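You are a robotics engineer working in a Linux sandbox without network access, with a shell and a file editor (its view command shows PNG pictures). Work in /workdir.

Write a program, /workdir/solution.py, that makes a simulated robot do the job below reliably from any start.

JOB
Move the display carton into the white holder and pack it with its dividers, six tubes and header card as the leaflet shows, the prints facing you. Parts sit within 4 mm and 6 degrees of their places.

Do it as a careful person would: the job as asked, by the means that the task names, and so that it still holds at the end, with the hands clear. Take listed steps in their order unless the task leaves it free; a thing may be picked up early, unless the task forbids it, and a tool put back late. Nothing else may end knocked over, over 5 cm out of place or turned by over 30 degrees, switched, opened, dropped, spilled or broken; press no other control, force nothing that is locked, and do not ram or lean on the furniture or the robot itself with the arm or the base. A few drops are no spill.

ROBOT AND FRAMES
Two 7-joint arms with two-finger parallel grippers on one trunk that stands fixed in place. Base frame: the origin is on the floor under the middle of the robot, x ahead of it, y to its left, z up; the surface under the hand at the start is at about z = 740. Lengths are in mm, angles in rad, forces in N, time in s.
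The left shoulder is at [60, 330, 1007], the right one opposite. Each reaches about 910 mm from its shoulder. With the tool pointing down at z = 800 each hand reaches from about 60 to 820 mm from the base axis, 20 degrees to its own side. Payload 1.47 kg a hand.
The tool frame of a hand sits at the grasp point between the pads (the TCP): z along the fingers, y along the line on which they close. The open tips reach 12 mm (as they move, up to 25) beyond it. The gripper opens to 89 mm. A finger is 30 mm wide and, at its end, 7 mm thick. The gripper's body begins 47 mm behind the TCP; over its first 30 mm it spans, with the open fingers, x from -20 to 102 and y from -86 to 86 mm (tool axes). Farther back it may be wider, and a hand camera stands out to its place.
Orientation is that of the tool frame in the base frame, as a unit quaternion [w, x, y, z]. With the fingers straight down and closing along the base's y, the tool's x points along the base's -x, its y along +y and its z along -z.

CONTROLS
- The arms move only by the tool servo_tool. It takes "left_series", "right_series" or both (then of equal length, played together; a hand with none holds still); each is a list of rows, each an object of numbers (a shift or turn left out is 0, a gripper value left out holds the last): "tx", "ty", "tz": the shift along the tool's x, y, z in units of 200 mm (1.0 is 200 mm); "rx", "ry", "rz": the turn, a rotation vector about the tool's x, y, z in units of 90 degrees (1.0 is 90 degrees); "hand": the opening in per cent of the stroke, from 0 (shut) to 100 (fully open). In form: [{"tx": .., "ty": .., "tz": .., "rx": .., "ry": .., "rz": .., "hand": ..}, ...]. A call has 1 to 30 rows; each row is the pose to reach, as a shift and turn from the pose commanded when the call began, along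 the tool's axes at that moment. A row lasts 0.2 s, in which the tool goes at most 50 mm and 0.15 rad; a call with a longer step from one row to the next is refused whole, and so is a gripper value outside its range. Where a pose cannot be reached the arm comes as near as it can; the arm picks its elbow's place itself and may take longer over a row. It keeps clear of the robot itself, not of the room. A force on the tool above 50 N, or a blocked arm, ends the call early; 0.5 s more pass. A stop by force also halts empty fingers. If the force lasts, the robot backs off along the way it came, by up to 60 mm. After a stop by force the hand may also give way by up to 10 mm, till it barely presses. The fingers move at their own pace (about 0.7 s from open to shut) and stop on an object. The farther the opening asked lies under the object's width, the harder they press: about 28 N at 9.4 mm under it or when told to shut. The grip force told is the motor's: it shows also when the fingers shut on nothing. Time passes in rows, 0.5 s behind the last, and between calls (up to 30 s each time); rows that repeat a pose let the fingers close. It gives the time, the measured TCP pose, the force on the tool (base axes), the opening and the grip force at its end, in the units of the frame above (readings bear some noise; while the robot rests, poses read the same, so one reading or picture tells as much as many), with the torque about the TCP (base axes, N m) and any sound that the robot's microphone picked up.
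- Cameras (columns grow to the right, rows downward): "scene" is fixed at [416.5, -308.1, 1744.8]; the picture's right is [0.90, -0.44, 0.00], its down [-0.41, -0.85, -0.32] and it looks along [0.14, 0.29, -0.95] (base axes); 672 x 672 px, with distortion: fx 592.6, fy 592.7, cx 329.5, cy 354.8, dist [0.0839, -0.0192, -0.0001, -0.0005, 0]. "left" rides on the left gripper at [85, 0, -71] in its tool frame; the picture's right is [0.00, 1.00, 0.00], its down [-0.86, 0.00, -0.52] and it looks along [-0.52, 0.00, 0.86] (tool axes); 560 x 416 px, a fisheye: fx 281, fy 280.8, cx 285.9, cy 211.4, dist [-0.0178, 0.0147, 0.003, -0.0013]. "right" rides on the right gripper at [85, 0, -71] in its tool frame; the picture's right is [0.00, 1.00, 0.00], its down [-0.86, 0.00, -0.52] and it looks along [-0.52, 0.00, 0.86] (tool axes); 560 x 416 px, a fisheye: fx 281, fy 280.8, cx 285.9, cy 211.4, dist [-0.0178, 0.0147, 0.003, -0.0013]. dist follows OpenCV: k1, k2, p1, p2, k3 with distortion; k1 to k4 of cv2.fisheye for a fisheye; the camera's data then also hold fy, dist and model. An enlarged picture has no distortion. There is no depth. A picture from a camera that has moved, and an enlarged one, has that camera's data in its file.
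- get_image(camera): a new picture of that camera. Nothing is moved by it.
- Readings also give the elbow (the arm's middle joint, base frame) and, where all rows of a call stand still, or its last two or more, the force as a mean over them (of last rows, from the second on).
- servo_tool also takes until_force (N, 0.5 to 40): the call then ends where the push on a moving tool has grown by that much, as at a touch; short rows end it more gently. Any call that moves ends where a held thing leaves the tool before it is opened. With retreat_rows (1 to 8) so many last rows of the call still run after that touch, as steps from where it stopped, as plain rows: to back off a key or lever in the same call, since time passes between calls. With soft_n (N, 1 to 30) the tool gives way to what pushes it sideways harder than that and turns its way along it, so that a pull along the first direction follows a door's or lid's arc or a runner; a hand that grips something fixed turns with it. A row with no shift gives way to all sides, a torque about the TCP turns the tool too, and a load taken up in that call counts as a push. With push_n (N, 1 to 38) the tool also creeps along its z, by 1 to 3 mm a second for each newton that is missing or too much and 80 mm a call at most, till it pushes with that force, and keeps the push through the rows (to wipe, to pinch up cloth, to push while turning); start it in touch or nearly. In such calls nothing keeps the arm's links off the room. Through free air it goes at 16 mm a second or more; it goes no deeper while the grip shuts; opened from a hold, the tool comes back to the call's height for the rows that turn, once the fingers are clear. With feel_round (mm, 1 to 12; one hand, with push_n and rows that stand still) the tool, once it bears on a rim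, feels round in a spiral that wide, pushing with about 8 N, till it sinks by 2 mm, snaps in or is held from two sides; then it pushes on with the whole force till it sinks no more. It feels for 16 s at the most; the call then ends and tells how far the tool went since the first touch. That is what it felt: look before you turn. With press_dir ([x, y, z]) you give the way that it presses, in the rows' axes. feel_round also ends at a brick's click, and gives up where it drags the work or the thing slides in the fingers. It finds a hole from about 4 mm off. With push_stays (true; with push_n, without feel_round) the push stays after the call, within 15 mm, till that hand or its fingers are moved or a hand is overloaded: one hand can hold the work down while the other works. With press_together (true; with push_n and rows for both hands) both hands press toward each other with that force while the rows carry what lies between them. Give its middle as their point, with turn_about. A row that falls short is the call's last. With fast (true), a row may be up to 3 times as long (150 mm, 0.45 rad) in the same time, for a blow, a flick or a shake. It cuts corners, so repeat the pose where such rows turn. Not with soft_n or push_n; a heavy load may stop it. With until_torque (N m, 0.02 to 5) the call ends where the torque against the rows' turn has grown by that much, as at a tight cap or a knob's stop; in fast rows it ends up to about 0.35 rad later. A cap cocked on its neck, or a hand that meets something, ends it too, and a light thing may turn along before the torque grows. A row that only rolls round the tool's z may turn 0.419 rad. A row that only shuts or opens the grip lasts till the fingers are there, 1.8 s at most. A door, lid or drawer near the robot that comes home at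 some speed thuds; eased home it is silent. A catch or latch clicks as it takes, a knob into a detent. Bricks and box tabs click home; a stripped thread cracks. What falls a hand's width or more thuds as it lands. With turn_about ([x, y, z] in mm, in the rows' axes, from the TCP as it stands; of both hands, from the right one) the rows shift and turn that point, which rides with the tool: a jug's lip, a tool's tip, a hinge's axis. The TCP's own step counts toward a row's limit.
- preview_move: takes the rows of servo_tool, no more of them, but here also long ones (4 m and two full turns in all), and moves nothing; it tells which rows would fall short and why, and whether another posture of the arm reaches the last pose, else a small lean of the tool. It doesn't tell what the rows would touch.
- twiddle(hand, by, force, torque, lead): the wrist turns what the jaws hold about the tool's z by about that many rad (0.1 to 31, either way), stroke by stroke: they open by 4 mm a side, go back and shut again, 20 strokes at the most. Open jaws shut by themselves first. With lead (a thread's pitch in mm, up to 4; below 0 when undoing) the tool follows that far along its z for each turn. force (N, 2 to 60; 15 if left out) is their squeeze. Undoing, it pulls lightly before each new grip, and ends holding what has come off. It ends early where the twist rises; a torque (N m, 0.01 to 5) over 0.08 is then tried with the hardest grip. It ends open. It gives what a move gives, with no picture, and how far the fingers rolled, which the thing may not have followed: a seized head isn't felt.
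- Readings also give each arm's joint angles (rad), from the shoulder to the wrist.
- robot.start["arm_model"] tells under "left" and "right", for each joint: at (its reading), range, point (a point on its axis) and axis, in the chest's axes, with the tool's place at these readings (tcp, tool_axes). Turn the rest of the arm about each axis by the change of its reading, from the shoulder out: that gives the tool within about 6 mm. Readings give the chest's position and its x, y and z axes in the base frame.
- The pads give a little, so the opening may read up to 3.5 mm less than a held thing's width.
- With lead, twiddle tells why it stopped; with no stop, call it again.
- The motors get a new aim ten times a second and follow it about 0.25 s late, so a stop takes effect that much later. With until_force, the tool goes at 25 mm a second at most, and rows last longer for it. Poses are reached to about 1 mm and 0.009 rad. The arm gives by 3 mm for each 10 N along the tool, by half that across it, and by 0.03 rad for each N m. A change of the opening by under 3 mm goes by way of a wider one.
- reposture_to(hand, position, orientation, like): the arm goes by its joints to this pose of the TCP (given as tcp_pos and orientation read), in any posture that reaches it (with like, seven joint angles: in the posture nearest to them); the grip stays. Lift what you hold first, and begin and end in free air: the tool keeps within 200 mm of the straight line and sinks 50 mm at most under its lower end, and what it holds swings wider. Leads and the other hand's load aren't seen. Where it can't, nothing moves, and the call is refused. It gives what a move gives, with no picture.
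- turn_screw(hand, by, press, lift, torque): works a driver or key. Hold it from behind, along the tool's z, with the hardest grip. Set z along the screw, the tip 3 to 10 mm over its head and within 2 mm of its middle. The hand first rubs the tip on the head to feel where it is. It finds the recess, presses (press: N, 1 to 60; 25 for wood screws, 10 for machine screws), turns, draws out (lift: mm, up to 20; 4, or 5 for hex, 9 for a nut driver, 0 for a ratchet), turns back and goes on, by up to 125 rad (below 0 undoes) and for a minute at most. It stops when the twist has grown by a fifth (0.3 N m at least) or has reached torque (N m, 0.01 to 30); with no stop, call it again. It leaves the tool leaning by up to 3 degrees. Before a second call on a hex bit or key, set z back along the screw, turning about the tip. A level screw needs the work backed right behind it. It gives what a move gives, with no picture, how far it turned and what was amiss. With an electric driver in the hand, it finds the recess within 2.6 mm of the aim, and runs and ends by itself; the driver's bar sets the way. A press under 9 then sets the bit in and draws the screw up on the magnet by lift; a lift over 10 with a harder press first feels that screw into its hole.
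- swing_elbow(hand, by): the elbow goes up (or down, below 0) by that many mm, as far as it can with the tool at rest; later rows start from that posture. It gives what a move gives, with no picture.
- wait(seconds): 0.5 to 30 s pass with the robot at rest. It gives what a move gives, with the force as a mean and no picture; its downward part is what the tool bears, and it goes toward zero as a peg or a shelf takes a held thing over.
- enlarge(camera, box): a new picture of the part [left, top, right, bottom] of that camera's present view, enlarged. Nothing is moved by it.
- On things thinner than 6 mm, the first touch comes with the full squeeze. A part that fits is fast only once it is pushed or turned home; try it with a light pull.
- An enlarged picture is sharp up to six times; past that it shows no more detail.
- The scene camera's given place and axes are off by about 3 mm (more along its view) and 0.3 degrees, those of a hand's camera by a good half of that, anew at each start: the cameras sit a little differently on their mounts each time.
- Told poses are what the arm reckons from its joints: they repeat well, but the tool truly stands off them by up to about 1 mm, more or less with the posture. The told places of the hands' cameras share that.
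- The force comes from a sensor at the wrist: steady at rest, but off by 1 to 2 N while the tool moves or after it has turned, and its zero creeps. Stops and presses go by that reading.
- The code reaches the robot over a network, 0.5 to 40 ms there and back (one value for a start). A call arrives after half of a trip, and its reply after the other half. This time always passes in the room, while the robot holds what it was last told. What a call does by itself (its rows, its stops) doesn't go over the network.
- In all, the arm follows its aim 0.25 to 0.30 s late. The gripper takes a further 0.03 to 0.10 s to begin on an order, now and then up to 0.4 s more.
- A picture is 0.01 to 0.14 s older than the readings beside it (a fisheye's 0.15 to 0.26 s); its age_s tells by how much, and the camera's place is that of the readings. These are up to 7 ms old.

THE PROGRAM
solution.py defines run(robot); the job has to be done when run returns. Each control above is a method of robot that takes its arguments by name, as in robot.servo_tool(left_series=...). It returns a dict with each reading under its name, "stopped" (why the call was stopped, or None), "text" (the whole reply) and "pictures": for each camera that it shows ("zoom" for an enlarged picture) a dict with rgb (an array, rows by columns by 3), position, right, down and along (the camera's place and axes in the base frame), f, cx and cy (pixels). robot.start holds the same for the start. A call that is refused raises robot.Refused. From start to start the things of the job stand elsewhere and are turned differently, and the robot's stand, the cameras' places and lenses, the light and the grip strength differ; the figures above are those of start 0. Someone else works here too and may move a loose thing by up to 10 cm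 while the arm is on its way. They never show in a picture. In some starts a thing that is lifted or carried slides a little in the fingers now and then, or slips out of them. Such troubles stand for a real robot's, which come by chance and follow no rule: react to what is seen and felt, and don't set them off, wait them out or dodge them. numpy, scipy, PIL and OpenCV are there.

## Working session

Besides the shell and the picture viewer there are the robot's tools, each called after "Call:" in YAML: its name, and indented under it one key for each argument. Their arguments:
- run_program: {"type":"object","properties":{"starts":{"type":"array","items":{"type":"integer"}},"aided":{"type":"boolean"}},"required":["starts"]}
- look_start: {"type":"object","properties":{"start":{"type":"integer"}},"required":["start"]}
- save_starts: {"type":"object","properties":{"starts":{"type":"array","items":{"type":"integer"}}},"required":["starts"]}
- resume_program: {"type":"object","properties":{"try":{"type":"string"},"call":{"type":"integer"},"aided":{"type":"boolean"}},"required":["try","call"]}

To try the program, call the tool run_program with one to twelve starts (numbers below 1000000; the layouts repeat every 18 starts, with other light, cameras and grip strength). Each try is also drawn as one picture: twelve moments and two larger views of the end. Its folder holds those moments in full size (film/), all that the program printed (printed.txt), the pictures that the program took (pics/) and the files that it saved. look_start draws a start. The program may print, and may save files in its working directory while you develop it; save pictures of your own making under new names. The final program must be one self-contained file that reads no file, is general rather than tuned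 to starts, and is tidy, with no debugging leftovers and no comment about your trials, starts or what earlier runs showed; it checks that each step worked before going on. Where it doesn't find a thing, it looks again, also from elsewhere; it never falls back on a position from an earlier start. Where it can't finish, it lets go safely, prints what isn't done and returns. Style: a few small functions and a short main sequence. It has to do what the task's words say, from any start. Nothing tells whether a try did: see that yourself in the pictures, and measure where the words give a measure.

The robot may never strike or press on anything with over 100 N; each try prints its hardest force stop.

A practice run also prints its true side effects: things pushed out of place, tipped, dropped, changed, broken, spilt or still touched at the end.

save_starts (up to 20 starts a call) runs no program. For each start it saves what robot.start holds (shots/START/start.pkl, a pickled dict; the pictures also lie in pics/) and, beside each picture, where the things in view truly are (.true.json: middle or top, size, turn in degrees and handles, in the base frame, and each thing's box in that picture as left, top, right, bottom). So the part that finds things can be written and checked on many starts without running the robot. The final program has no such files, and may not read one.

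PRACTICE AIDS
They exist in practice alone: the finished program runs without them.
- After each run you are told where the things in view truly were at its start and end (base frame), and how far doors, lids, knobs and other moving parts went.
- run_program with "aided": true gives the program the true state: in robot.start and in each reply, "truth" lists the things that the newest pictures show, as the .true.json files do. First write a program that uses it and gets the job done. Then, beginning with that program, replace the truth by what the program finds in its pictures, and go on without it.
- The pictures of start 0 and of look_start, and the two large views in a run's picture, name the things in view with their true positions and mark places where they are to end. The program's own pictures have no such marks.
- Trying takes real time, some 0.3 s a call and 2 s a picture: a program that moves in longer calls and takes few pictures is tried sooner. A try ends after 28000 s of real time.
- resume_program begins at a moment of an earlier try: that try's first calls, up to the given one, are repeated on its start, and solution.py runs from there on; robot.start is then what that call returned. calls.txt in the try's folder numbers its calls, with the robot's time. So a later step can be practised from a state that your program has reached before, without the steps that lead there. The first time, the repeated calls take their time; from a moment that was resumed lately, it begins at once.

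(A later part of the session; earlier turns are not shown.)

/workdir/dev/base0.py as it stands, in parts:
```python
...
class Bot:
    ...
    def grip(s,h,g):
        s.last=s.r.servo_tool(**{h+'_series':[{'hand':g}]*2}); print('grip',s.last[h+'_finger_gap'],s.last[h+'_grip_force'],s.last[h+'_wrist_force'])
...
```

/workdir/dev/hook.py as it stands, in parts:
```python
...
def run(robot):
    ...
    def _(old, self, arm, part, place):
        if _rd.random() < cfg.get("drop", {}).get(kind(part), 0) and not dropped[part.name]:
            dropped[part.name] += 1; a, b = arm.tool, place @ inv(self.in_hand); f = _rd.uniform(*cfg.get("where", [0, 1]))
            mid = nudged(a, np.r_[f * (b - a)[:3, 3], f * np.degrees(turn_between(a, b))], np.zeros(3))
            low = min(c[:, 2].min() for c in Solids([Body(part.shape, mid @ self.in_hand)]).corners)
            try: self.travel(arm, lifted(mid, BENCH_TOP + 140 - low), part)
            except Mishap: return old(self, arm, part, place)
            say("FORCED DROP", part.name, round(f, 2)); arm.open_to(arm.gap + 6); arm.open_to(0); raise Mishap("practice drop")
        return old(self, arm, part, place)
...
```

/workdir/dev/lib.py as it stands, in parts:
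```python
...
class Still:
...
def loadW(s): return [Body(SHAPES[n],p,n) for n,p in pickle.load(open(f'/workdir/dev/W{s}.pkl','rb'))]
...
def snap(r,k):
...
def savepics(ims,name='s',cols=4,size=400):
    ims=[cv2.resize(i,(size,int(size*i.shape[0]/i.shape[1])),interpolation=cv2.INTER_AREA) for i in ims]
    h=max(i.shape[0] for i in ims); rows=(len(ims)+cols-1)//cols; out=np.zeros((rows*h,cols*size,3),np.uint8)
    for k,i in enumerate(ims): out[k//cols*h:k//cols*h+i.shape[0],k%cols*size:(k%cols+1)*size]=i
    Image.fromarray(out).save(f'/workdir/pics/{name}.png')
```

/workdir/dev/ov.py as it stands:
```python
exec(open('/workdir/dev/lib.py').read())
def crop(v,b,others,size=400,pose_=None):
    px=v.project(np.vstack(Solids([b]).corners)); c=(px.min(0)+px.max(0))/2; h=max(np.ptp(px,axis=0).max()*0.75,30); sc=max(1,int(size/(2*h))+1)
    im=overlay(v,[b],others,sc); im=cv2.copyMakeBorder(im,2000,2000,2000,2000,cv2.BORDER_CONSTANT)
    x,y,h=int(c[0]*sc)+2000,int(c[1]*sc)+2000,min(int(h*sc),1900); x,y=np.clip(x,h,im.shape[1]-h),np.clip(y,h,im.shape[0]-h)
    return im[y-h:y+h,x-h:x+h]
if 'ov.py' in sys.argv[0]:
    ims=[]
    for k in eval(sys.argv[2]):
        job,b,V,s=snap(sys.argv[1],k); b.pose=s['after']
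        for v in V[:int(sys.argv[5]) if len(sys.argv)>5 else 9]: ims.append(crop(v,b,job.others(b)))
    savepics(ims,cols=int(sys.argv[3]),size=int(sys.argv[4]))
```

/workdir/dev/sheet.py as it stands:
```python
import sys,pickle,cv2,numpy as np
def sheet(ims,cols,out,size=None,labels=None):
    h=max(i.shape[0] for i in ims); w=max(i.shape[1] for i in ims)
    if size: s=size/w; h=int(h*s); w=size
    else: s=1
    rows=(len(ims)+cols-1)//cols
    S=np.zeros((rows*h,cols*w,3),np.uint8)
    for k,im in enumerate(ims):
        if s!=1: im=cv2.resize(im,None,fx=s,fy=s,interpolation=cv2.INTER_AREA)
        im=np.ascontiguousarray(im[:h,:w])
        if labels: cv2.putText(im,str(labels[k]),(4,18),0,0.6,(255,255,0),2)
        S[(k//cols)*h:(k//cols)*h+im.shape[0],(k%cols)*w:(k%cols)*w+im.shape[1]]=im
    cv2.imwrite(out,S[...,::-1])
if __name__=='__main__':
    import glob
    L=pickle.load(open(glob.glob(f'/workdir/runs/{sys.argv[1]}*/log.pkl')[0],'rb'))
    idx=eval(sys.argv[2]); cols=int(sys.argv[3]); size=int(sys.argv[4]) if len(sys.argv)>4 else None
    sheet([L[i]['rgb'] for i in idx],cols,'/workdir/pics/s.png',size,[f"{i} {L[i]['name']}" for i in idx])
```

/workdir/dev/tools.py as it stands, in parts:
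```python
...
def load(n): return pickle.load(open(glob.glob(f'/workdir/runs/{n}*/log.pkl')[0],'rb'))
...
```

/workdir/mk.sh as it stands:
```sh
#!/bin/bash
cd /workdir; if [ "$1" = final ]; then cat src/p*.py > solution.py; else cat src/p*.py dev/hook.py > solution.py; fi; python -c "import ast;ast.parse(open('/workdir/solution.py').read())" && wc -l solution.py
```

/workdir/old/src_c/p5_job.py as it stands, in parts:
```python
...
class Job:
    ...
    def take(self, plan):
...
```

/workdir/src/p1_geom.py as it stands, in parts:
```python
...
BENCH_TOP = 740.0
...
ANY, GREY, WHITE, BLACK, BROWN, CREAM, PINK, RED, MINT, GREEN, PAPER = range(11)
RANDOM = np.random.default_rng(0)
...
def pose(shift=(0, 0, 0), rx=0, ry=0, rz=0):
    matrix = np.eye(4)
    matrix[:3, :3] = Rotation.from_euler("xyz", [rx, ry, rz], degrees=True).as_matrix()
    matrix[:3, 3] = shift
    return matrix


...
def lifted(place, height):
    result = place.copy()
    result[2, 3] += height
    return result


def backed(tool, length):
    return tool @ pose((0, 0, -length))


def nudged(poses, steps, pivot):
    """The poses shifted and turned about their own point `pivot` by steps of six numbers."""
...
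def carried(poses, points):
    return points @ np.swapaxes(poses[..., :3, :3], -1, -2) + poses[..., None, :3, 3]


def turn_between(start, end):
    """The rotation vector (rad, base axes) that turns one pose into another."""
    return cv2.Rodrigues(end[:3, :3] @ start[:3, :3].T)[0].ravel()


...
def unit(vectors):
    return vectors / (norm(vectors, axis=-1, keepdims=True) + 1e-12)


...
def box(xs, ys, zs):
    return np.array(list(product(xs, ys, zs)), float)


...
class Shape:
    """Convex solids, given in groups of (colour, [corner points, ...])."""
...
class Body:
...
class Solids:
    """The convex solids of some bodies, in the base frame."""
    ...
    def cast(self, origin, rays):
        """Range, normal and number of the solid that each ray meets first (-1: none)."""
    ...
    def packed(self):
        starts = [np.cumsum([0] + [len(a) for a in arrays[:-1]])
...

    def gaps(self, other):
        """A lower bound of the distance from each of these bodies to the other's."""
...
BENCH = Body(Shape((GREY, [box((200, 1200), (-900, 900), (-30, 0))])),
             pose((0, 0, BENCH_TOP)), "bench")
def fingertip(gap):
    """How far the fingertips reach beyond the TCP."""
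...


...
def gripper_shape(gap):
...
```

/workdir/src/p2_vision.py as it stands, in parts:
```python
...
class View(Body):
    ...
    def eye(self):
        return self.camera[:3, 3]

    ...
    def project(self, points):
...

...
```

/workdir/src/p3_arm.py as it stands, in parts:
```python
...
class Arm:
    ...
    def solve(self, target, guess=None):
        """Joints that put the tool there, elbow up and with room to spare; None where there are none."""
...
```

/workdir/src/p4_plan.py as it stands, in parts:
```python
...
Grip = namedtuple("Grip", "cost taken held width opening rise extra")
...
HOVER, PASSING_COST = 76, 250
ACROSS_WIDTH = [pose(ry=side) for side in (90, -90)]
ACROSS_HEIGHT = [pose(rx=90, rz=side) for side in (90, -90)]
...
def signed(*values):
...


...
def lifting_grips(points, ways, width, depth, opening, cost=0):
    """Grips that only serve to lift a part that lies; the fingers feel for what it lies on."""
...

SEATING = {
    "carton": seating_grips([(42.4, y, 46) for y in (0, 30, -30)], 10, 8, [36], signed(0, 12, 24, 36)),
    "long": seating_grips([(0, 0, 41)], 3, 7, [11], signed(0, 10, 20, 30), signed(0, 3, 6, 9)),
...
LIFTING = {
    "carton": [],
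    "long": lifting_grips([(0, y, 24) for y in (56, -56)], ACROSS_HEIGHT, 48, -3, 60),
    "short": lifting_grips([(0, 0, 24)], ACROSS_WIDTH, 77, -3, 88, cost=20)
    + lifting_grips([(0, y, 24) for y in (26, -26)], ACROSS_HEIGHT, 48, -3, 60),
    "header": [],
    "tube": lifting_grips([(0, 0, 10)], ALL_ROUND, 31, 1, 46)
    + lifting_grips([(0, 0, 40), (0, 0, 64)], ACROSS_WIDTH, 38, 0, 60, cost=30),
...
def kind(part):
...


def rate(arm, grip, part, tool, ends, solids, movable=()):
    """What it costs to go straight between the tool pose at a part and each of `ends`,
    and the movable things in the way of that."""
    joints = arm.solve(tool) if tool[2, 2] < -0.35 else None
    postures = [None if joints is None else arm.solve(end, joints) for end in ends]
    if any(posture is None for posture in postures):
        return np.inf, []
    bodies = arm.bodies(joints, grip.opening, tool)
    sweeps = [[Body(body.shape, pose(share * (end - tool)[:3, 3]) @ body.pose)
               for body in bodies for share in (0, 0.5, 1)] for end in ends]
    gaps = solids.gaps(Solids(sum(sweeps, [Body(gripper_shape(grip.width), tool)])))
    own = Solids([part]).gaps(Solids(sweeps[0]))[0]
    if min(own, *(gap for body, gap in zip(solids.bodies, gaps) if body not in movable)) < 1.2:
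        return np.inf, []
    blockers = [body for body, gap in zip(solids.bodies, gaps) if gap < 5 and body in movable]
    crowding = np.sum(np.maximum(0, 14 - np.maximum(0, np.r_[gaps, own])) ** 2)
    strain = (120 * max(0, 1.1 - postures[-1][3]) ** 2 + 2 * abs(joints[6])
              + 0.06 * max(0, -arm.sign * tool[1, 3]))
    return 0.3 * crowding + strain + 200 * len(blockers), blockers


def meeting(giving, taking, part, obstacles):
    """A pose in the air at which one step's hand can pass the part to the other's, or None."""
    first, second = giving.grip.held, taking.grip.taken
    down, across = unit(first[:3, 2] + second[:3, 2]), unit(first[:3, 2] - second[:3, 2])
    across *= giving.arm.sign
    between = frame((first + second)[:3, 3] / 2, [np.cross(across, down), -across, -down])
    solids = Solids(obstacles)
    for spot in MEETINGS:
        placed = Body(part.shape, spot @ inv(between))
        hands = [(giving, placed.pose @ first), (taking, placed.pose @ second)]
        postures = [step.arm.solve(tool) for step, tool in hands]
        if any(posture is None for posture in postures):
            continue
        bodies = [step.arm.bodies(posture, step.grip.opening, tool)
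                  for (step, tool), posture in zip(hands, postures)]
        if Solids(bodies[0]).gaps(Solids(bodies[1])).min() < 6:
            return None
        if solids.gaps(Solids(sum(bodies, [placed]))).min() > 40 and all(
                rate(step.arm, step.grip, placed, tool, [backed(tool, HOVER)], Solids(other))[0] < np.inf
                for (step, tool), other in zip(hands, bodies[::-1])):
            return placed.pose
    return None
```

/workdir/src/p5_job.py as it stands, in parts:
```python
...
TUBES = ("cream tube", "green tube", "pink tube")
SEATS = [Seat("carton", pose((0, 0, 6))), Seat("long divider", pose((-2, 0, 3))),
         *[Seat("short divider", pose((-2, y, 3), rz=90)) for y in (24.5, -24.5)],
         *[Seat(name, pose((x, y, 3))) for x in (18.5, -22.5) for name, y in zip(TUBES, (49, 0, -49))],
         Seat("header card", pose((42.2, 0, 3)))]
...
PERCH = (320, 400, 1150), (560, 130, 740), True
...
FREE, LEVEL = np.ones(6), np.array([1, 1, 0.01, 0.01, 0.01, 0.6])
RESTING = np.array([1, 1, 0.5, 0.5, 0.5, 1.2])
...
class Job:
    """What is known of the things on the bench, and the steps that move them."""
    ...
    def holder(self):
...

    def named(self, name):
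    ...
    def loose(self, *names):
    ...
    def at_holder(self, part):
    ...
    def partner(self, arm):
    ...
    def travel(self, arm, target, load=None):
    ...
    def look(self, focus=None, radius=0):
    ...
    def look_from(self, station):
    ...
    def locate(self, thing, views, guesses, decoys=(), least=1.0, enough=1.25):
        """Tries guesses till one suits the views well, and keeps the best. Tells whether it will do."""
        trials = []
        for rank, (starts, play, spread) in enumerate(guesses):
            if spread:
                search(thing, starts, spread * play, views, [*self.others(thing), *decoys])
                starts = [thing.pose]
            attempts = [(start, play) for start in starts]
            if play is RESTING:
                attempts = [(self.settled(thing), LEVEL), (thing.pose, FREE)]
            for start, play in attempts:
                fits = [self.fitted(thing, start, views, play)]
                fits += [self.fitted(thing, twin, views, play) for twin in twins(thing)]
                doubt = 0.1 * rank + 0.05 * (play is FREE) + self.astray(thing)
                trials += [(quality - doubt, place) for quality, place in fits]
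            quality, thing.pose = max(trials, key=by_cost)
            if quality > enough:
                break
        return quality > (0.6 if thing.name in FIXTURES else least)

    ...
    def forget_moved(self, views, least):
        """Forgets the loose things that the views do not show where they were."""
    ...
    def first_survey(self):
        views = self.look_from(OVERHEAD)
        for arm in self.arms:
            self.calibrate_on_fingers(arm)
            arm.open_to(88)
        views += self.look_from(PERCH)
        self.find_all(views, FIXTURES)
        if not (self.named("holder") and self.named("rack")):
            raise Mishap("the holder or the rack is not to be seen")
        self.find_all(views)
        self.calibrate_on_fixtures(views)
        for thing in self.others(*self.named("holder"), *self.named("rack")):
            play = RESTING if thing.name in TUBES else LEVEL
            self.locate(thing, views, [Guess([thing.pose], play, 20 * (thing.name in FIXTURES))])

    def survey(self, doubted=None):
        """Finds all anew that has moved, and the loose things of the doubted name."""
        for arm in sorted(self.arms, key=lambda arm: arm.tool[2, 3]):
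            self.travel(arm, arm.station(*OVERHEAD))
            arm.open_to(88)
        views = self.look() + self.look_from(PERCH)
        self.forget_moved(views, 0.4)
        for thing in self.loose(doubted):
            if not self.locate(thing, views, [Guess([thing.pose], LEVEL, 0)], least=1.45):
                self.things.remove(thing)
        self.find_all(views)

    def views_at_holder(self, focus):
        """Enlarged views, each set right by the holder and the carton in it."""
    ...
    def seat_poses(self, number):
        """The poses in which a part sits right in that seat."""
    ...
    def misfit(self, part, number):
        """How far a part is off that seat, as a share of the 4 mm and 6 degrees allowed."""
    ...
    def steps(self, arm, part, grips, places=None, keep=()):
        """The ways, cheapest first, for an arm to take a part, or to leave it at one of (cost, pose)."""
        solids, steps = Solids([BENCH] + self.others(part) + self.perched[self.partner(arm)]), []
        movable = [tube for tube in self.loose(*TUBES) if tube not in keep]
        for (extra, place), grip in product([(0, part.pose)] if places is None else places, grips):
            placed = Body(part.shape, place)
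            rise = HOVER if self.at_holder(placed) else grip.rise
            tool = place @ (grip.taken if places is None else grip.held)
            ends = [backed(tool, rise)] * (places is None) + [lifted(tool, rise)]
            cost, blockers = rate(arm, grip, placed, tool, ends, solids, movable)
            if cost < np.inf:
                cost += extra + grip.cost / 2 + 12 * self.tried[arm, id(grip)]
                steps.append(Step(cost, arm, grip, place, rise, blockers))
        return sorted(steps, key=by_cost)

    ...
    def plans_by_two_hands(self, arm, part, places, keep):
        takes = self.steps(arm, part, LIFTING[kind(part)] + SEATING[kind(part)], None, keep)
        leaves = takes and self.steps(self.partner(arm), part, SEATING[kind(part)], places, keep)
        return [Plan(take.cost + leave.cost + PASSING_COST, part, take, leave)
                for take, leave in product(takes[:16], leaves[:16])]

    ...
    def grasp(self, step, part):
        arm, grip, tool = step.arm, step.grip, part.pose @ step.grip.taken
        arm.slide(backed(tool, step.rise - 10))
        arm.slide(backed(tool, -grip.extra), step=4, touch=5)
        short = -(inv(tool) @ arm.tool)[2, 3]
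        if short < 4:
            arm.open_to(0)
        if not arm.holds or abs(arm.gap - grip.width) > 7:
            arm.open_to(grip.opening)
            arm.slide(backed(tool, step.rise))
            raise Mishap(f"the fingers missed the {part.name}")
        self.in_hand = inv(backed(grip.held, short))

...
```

```bash
cd /workdir/dev; cat > t34.py <<'E'
exec(open('/workdir/dev/lib.py').read()); exec(open('/workdir/dev/ov.py').read())
# raw crops round the true place of a named thing
ims=[]
for r,k in eval(sys.argv[1]):
    job,b,V,s=snap(r,k)
    t=min([t for t in s['truth'] if b.name.split()[0] in t['name']],key=lambda t:norm(t['centre']-carried(s['after'],b.pivot)[0])); print(t)
    for v in V:
        c=v.project(np.array(t['centre']))[0]; h=int(v.focal[0]*float(sys.argv[2])/norm(v.eye-t['centre']))
        im=cv2.copyMakeBorder(v.rgb,600,600,600,600,cv2.BORDER_CONSTANT); x,y=(c.clip(-300,800)+600).astype(int)
        ims.append(cv2.resize(im[y-h:y+h,x-h:x+h],(300,300),interpolation=cv2.INTER_CUBIC))
savepics(ims,cols=4,size=300)
E
python t34.py "[('013_start56',38),('013_start74',39),('013_start75',38),('013_start77',39)]" 140
```

```text
{'name': 'display carton', 'centre': [558.0, -16.0, 785.0], 'size': [162.0, 95.0, 66.0], 'yaw': -133.0, 'tilt': 17, 'foot_top_z': [740.0, 831.0]}
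{'name': 'long divider', 'centre': [671.0, 103.0, 758.0], 'size': [154.0, 3.0, 48.0], 'yaw': -90.0, 'tilt': 64, 'foot_top_z': [746.0, 770.0]}
{'name': 'long divider', 'centre': [628.0, -53.0, 813.0], 'size': [154.0, 3.0, 48.0], 'yaw': -89.0, 'tilt': 37, 'foot_top_z': [748.0, 878.0]}
{'name': 'long divider', 'centre': [609.0, 59.0, 800.0], 'size': [154.0, 3.0, 48.0], 'yaw': -89.0, 'tilt': 22, 'foot_top_z': [748.0, 851.0]}
```

View /workdir/pics/s.png

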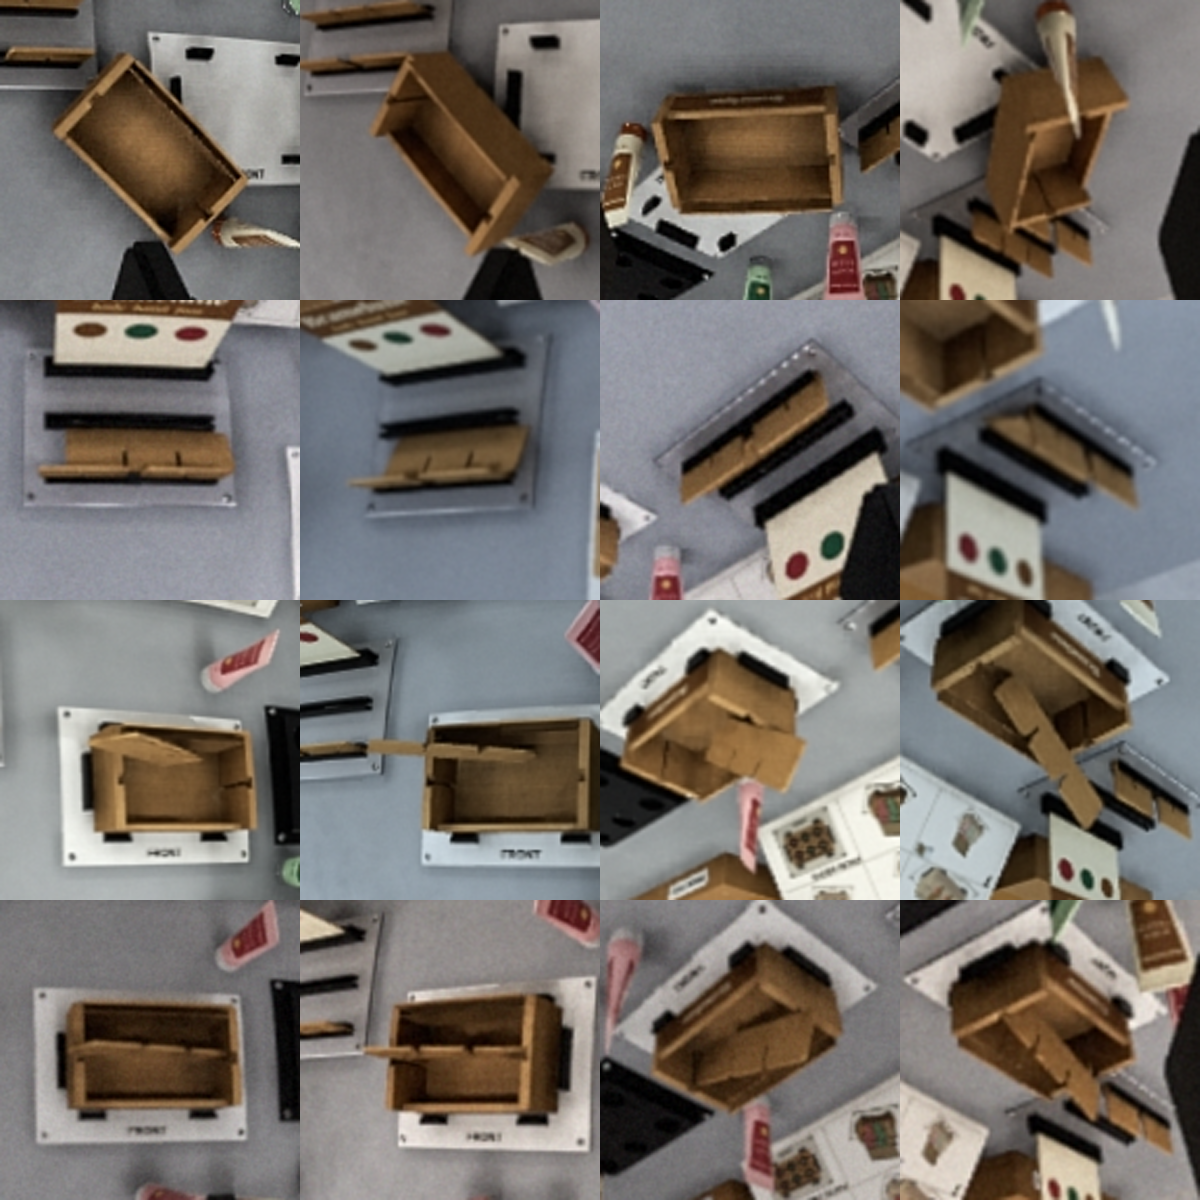

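```bash
cd /workdir/dev; cat > drop.py <<'E'
exec(open('/workdir/dev/t17.py').read().split("if __name__")[0])
def world(s,n):
    """scene just before seat n is filled"""
    job=Job(Still(s)); job.things=loadW(s)
    for k in range(n):
        part=job.loose(SEATS[k].name)[-1] if k!=3 else job.loose(SEATS[k].name)[0]
        part.pose=job.seat_poses(k)[0]; job.packed[k]=part
    # no loose tubes on the holder
    job.things=[t for t in job.things if not(t.name in TUBES and t not in job.packed.values() and job.at_holder(t))]
    return job
def sdf(bodies,lo,hi,h=1.0):
    shape=((hi-lo)/h).astype(int); D=np.empty(shape,np.float32); D[:]=np.minimum(4,lo[2]+h*np.arange(shape[2])-BENCH_TOP)
    S=Solids(bodies)
    for c,p in zip(S.corners,S.planes):
        a=np.clip(((c.min(0)-4-lo)/h).astype(int),0,shape); b=np.clip(((c.max(0)+5-lo)/h).astype(int),0,shape)
        if (b<=a).any(): continue
        g=np.ix_(*[lo[i]+h*np.arange(a[i],b[i],dtype=np.float32) for i in range(3)]); d=None
        for n in p.astype(np.float32):
            e=n[0]*g[0]+n[1]*g[1]+n[2]*g[2]+n[3]; d=e if d is None else np.maximum(d,e)
        sl=tuple(slice(a[i],b[i]) for i in range(3)); D[sl]=np.minimum(D[sl],d)
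    return D
def simulate(job,part,poses,vel,T=1.1,dt=3e-4,mu=0.6):
    c=job.holder.pose[:3,3]; lo=np.array([c[0]-260,c[1]-280,730.]); hi=np.array([c[0]+330,c[1]+540,940.])
    others=[b for b in job.others(part)]
    others+= [Body(Shape((GREY,[box((-77.5,77.5),(-99.6,99.6),(-9,6))])),job.named('rack')[0].pose),Body(Shape((GREY,[box((-80,76),(-112,112),(-9,6))])),job.holder.pose)]
    D=sdf(others,lo,hi); sh=np.array(D.shape); Df=D.ravel(); st=np.array([sh[1]*sh[2],sh[2],1])
    P=np.vstack(part.shape.corners); w,hh=np.ptp(P[:,1]),np.ptp(P[:,2]); stp=5 if w*hh<1e4 else 8
    g=[(0,y,z) for y in np.linspace(-w/2+1,w/2-1,int(w/stp)) for z in np.linspace(1,hh-1,int(hh/stp))]
    g+=[(0,y,z) for y in np.linspace(-w/2+1,w/2-1,int(w/2.5)) for z in (1,hh-1)]+[(0,y,z) for y in (-w/2+1,w/2-1) for z in np.linspace(1,hh-1,int(hh/2.5))]
    g=np.array(g); ins=np.any([(np.c_[g,np.ones(len(g))]@p.T).max(1)<0.01 for p in part.shape.planes],0); g=g[ins]-part.pivot; rad=1.2
    I=np.array([w*w+hh*hh,hh*hh,w*w])/12
    R=poses[:,:3,:3].copy(); x=carried(poses,part.pivot[None])[:,0]; v=vel.copy(); om=RANDOM.normal(size=x.shape)*0.7; N=len(x)
    for k in range(int(T/dt)):
        if k%12==0:
            r=g@R.transpose(0,2,1); q=np.clip(r+x[:,None]-lo+0.5,1,sh-2).astype(int); near=Df[q@st]<3.9; ni,pi=np.nonzero(near)
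        F=np.zeros((N,3)); M=np.zeros((N,3))
        if len(ni):
            r=np.einsum('nij,nj->ni',R[ni],g[pi]); p=np.clip(r+x[ni]-lo,1,sh-3); q=(p+0.5).astype(int); i=q@st
            gr=np.stack([Df[i+s]-Df[i-s] for s in st],1)/2; d=rad-(Df[i]+((p-q)*gr).sum(1)); m=d>0
            r,gr,d,n_=r[m],unit(gr[m]),d[m],ni[m]; cnt=np.maximum(np.bincount(n_,minlength=N),1)[n_]**0.8
            u=v[n_]+np.cross(om[n_],r); un=(u*gr).sum(1); fn=np.maximum(0,5e5*d-600*un)/cnt
            ut=u-un[:,None]*gr; sp=norm(ut,axis=1)+1e-9; f=fn[:,None]*gr-ut*(np.minimum(mu*fn,500*sp/cnt)/sp)[:,None]
            np.add.at(F,n_,f); np.add.at(M,n_,np.cross(r,f))
        v+=dt*(F+(0,0,-9810)); ob=np.einsum('nji,nj->ni',R,om); ob+=dt*(np.einsum('nji,nj->ni',R,M)-np.cross(ob,I*ob))/I; om=np.einsum('nij,nj->ni',R,ob)*(1-1.5*dt)
        x+=dt*v; R=Rotation.from_rotvec(om*dt).as_matrix()@R
    out=np.tile(np.eye(4),(N,1,1)); out[:,:3,:3]=R; out[:,:3,3]=x-R@part.pivot
    return out,norm(v,axis=1)
if 'drop.py' in sys.argv[0]:
    for s,n in eval(sys.argv[1]):
        job=world(s,n); part=job.loose(SEATS[n].name)[-1]; a,b=part.pose,min(job.seat_poses(n),key=lambda p:norm(p-part.pose)); N=40; t0=time.time()
        f=np.clip(RANDOM.uniform(-0.25,1.2,N),0,1); P=np.array([nudged(a,np.r_[k*(b-a)[:3,3],k*np.degrees(turn_between(a,b))],np.zeros(3)) for k in f])
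        P[:,2,3]=np.where((f==0)|(f==1),RANDOM.uniform(820,880,N),880); P=nudged(P,RANDOM.normal(size=(N,6))*(1,1,0,2,2,2),part.pivot)
        vel=((f>0)&(f<1))[:,None]*unit((b-a)[:3,3])*RANDOM.uniform(0,200,(N,1))
        out,sp=simulate(job,part,P,vel); pickle.dump((f,out),open(f'/workdir/dev/D{s}_{n}.pkl','wb'))
        print(s,n,round(time.time()-t0),'s; still moving',(sp>15).sum(),flush=True)
E
export OMP_NUM_THREADS=1 OPENBLAS_NUM_THREADS=1; (python drop.py "[(39,1),(38,2),(41,10)]" > o1.txt 2>&1 &); python drop.py "[(41,1),(45,3),(38,10)]"; sleep 10; cat o1.txt
```

```text
41 1 3 s; still moving 3
45 3 3 s; still moving 1
38 10 3 s; still moving 10
39 1 3 s; still moving 2
38 2 4 s; still moving 0
41 10 3 s; still moving 7
```

```bash
cd /workdir/dev; cat >> drop.py <<'E'
def draw(job,part,size=200,half=130,extra=(),az=200):
    c=part.middle; d=unit(np.array([np.cos(np.radians(az)),np.sin(np.radians(az)),1.0])); eye=c+d*900; rt=unit(np.cross([0,0,1],d)); up=np.cross(d,rt)
    u=np.linspace(-half,half,size); rays=unit((c+u[None,:,None]*rt-u[:,None,None]*up).reshape(-1,3)-eye)
    S=Solids([part]+job.others(part)+[BENCH]+list(extra)); dep,nm,so=S.cast(eye,rays); col=np.vstack([PAL,[(230,230,230)]])[S.colours[so]]; col[S.colours[so]==BLACK]=70; col[S.colours[so]==ANY]=(90,90,160)
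    col[(so>=0)&(so<len(part.shape.colours))]=(255,190,40)
    return (col*(0.55+0.45*(nm@unit(np.array([-.5,.3,.8]))))[:,None].clip(0,1)).reshape(size,size,3).astype(np.uint8)
def cases(s,n):
    job=world(s,n); part=job.loose(SEATS[n].name)[-1]; f,out=pickle.load(open(f'/workdir/dev/D{s}_{n}.pkl','rb'))
    for k,p in enumerate(out):
        part.pose=p; yield job,part,f[k]
E
sed -i 's/T=1.1/T=2.0/' drop.py; export OMP_NUM_THREADS=1; python drop.py "[(39,1),(38,2),(41,10),(41,1),(45,3),(38,10)]"; python - <<'E'
exec(open('/workdir/dev/drop.py').read())
ims=[]
for s,n,m in ((39,1,16),(38,2,16),(41,10,16)):
    for k,(job,part,f) in zip(range(m),cases(s,n)): ims.append(draw(job,part,150,110 if n<10 else 170))
savepics(ims,cols=8,size=150)
E
```

```text
39 1 5 s; still moving 0
38 2 7 s; still moving 0
41 10 5 s; still moving 3
41 1 5 s; still moving 6
45 3 5 s; still moving 0
38 10 5 s; still moving 3
```

View /workdir/pics/s.png

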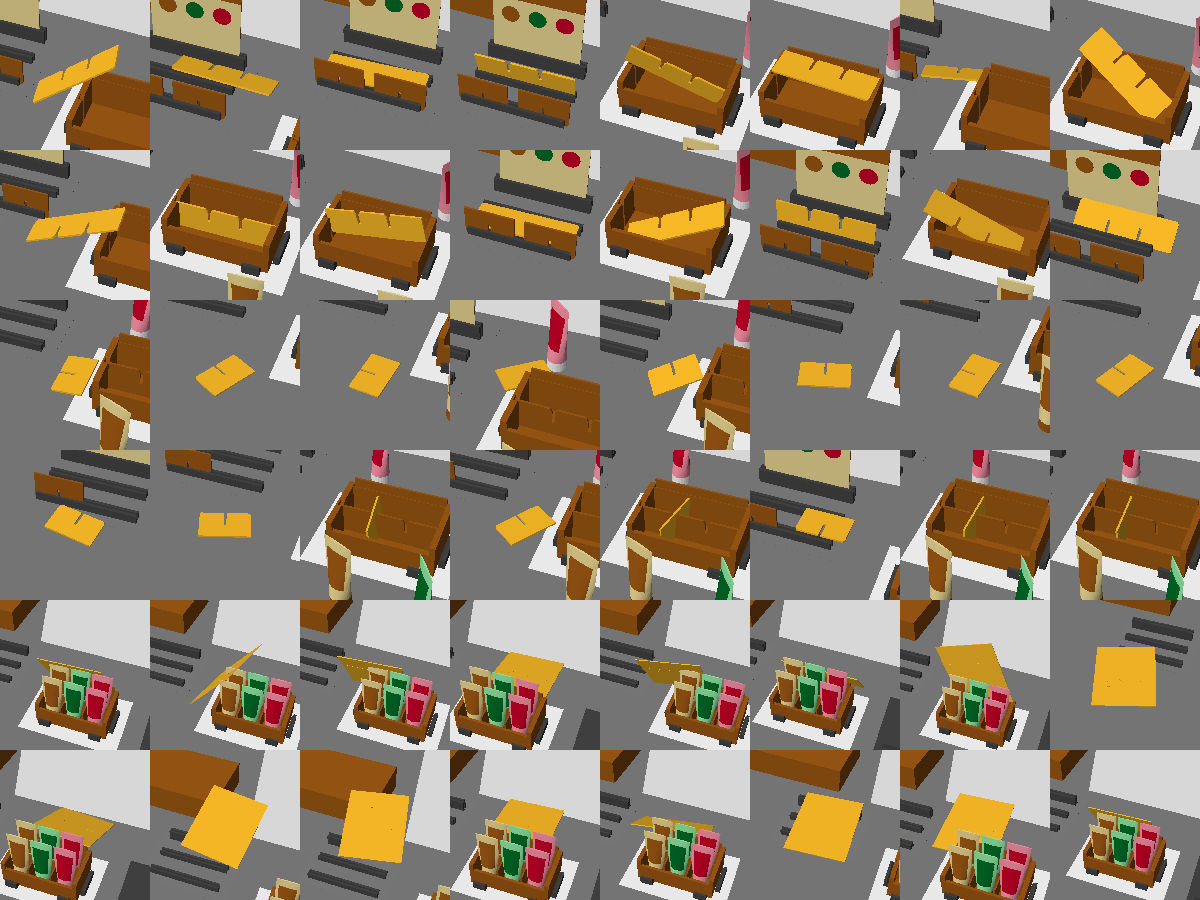

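```bash
cd /workdir; python - <<'E'
def sub(p,a,b):
    s=open(p).read(); assert s.count(a)==1,(p,a,s.count(a)); open(p,'w').write(s.replace(a,b))
P='/workdir/src/p4_plan.py'; J='/workdir/src/p5_job.py'
sub(P,'''SEATING = {
''','''def pinching_grips(ys, zs, width):
    """Grips on a fallen card's faces, all round its rim; ys and zs mark a frame just inside that."""
    grips = []
    for y, z, heading, roll, flip in product(ys, zs, range(0, 360, 30), signed(0, 20, 40, 55), (0, 180)):
        ahead = pose((0, y, z), rx=heading)
        _, *outside = carried(ahead, np.array([0, 0, -15]))[0]
        if not (ys[0] - 6 < outside[0] < ys[-1] + 6 and zs[0] - 6 < outside[1] < zs[-1] + 6):
            taken, held = (backed(ahead @ pose(rx=angle, rz=90 + flip), fingertip(width) - 5)
                           for angle in (roll, 0))
            grips.append(Grip(20 + 0.05 * roll ** 2, taken, held, width, 12 + abs(roll) // 4, HOVER, 0))
    return grips


SEATING = {
''')
sub(P,'''    "long": lifting_grips([(0, y, 24) for y in (56, -56)], ACROSS_HEIGHT, 48, -3, 60),
    "short": lifting_grips([(0, 0, 24)], ACROSS_WIDTH, 77, -3, 88, cost=20)
    + lifting_grips([(0, y, 24) for y in (26, -26)], ACROSS_HEIGHT, 48, -3, 60),
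    "header": [],
''','''    "long": lifting_grips([(0, y, 24) for y in signed(35, 55, 75)], ACROSS_HEIGHT, 48, -3, 58)
    + pinching_grips(signed(0, 38, 55, 71), (6, 24, 42), 3),
    "short": lifting_grips([(0, 0, z) for z in (8, 24, 40)], ACROSS_WIDTH, 77, -3, 87, cost=20)
    + lifting_grips([(0, y, 24) for y in signed(15, 32)], ACROSS_HEIGHT, 48, -3, 58)
    + pinching_grips(signed(16, 32), (6, 24, 42), 3),
    "header": pinching_grips(signed(0, 32, 64), (6, 45, 85, 125, 164), 2),
''')
sub(P,'''    joints = arm.solve(tool) if tool[2, 2] < -0.35 else None
    postures =''','''    joints = arm.solve(tool)
    postures =''')
sub(P,'''def rate(arm, grip''','''def has_room(grip, tool, solids):
    """A quick first test: the hand points down, and its fingers meet nothing."""
    return tool[2, 2] < -0.35 and solids.gaps(
        Solids([Body(gripper_shape(grip.opening), tool)])).min() > 1.2


def rate(arm, grip''')
sub(P,'''    first, second = giving.grip.held, taking.grip.taken
''','''    first, second = giving.grip.held, taking.grip.taken
    grippers = [Solids([Body(gripper_shape(step.grip.opening), tool)])
                for step, tool in ((giving, first), (taking, second))]
    if grippers[0].gaps(grippers[1])[0] < 6 or first[:3, 2] @ second[:3, 2] < -0.75:
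        return None
''')
sub(J,'''        solids, steps = Solids([BENCH] + self.others(part) + self.perched[self.partner(arm)]), []
        movable = [tube for tube in self.loose(*TUBES) if tube not in keep]
''','''        solids, steps = Solids([BENCH] + self.others(part) + self.perched[self.partner(arm)]), []
        movable = [tube for tube in self.loose(*TUBES) if tube not in keep]
        fixed = Solids([BENCH] + self.others(part, *movable))
''')
sub(J,'''            ends = [backed(tool, rise)] * (places is None) + [lifted(tool, rise)]
''','''            if not has_room(grip, tool, fixed):
                continue
            ends = [backed(tool, rise)] * (places is None) + [lifted(tool, rise)]
''')
sub(J,"product(takes[:16], leaves[:16])","product(takes[:60], leaves[:24])")
E
cat > dev/t35.py <<'E'
exec(open('/workdir/dev/drop.py').read())
s,n=int(sys.argv[1]),int(sys.argv[2]); ims=[]; res=[]; t0=time.time()
for k,(job,part,f) in zip(range(int(sys.argv[3])),cases(s,n)):
    if job.misfit(part,n)<1: res.append('seat'); continue
    plan=job.plan([part],[(0,p) for p in job.seat_poses(n)])
    if plan: res.append(f"{'1' if plan.take.arm is plan.leave.arm else 'P' if plan.take.grip.width<4 else 'E'}{plan.take.grip.opening}{'b' if plan.blockers else ''}")
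    else:
        nt=sum(len(job.steps(a,part,LIFTING[kind(part)])) for a in job.arms); res.append(f'NO{k}({nt})'); ims.append(draw(job,part,200,110 if n<10 else 170,az=200 if n<10 else 110))
print(s,n,round(time.time()-t0),' '.join(res)); pickle.dump(ims,open(f'/workdir/dev/no_{n}.pkl','wb'))
E
cd dev; export OMP_NUM_THREADS=1 OPENBLAS_NUM_THREADS=1; (timeout 560 python t35.py 39 1 24 > o1.txt 2>&1 &); timeout 270 python t35.py 38 2 20;  timeout 290 python t35.py 41 10 20; cat o1.txt
```

```text
38 2 24 E87 E58 E58 E58 E58 E58 E58 E58 E87 E58 NO10(0) E58 NO12(0) E58 seat seat E87 E58 E58 E87
41 10 118 120 120 120 P22 120 NO5(3) 120 P25 P22 P25 P22 NO11(0) P12 NO13(0) P25 120 P22 P17 120 P22
39 1 77 E58 NO1(16) NO2(0) 111 111 E58 NO6(14) E58 E58 seat 111 NO11(0) E58 P12 E58 P22 E58 E58 E58 E58 NO20(0) NO21(0) E58 E58
```

```bash
cd /workdir/dev; python - <<'E'
exec(open('/workdir/dev/lib.py').read())
savepics(sum([pickle.load(open(f'no_{n}.pkl','rb')) for n in (1,2,10)],[]),cols=6,size=200)
E
```

```text
(no output)
```

View /workdir/pics/s.png

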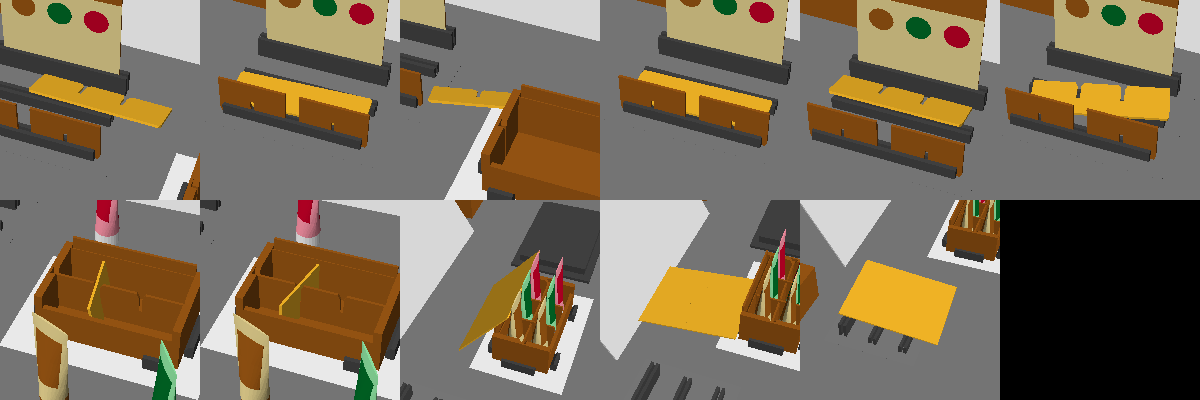

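```bash
cd /workdir; python - <<'E'
def sub(p,a,b):
    s=open(p).read(); assert s.count(a)==1,(p,a,s.count(a)); open(p,'w').write(s.replace(a,b))
P='/workdir/src/p4_plan.py'; J='/workdir/src/p5_job.py'; H='/workdir/dev/hook.py'
sub(J,'''        views = self.look() + self.look_from(PERCH)
        self.forget_moved(views, 0.4)
''','''        views = self.look() + self.views_at_holder(self.holder.middle)
        views += self.look_from(PERCH) + self.views_at_holder(self.holder.middle)
        self.forget_moved(views, 0.4)
''')
sub(J,"play = RESTING if thing.name in TUBES else LEVEL","play = RESTING if thing.name in (*TUBES, \"carton\") else LEVEL")
sub(J,"0.05 * (play is FREE)","0.07 * (play is FREE)")
sub(J,"if not arm.holds or abs(arm.gap - grip.width) > 7:","if not (arm.holds and grip.width - 7 < arm.gap < max(grip.width + 7, grip.opening - 3)):")
sub(H,'''f = _rd.uniform(*cfg.get("where", [0, 1]))''','''f = min(1, max(0, _rd.uniform(*cfg.get("where", [0, 1]))))''')
sub(H,'''            try: self.travel(arm, lifted(mid, BENCH_TOP + 140 - low), part)''','''            mid = nudged(mid, np.array([_rd.gauss(0, s) for s in (1, 1, 0, 1.5, 1.5, 1.5)]), np.zeros(3))
            try: self.travel(arm, lifted(mid, BENCH_TOP + (140 if 0 < f < 1 else _rd.uniform(85, 140)) - low), part)''')
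E
echo '{"drop":{"short":0.9,"long":0.45,"header":1,"carton":0.25},"where":[-0.15,1.1],"skip":[4,5,6,7,8,9],"attempts":4,"go_on":true}' > dev/cfg.json; ./mk.sh
```

```text
1572 solution.py
```

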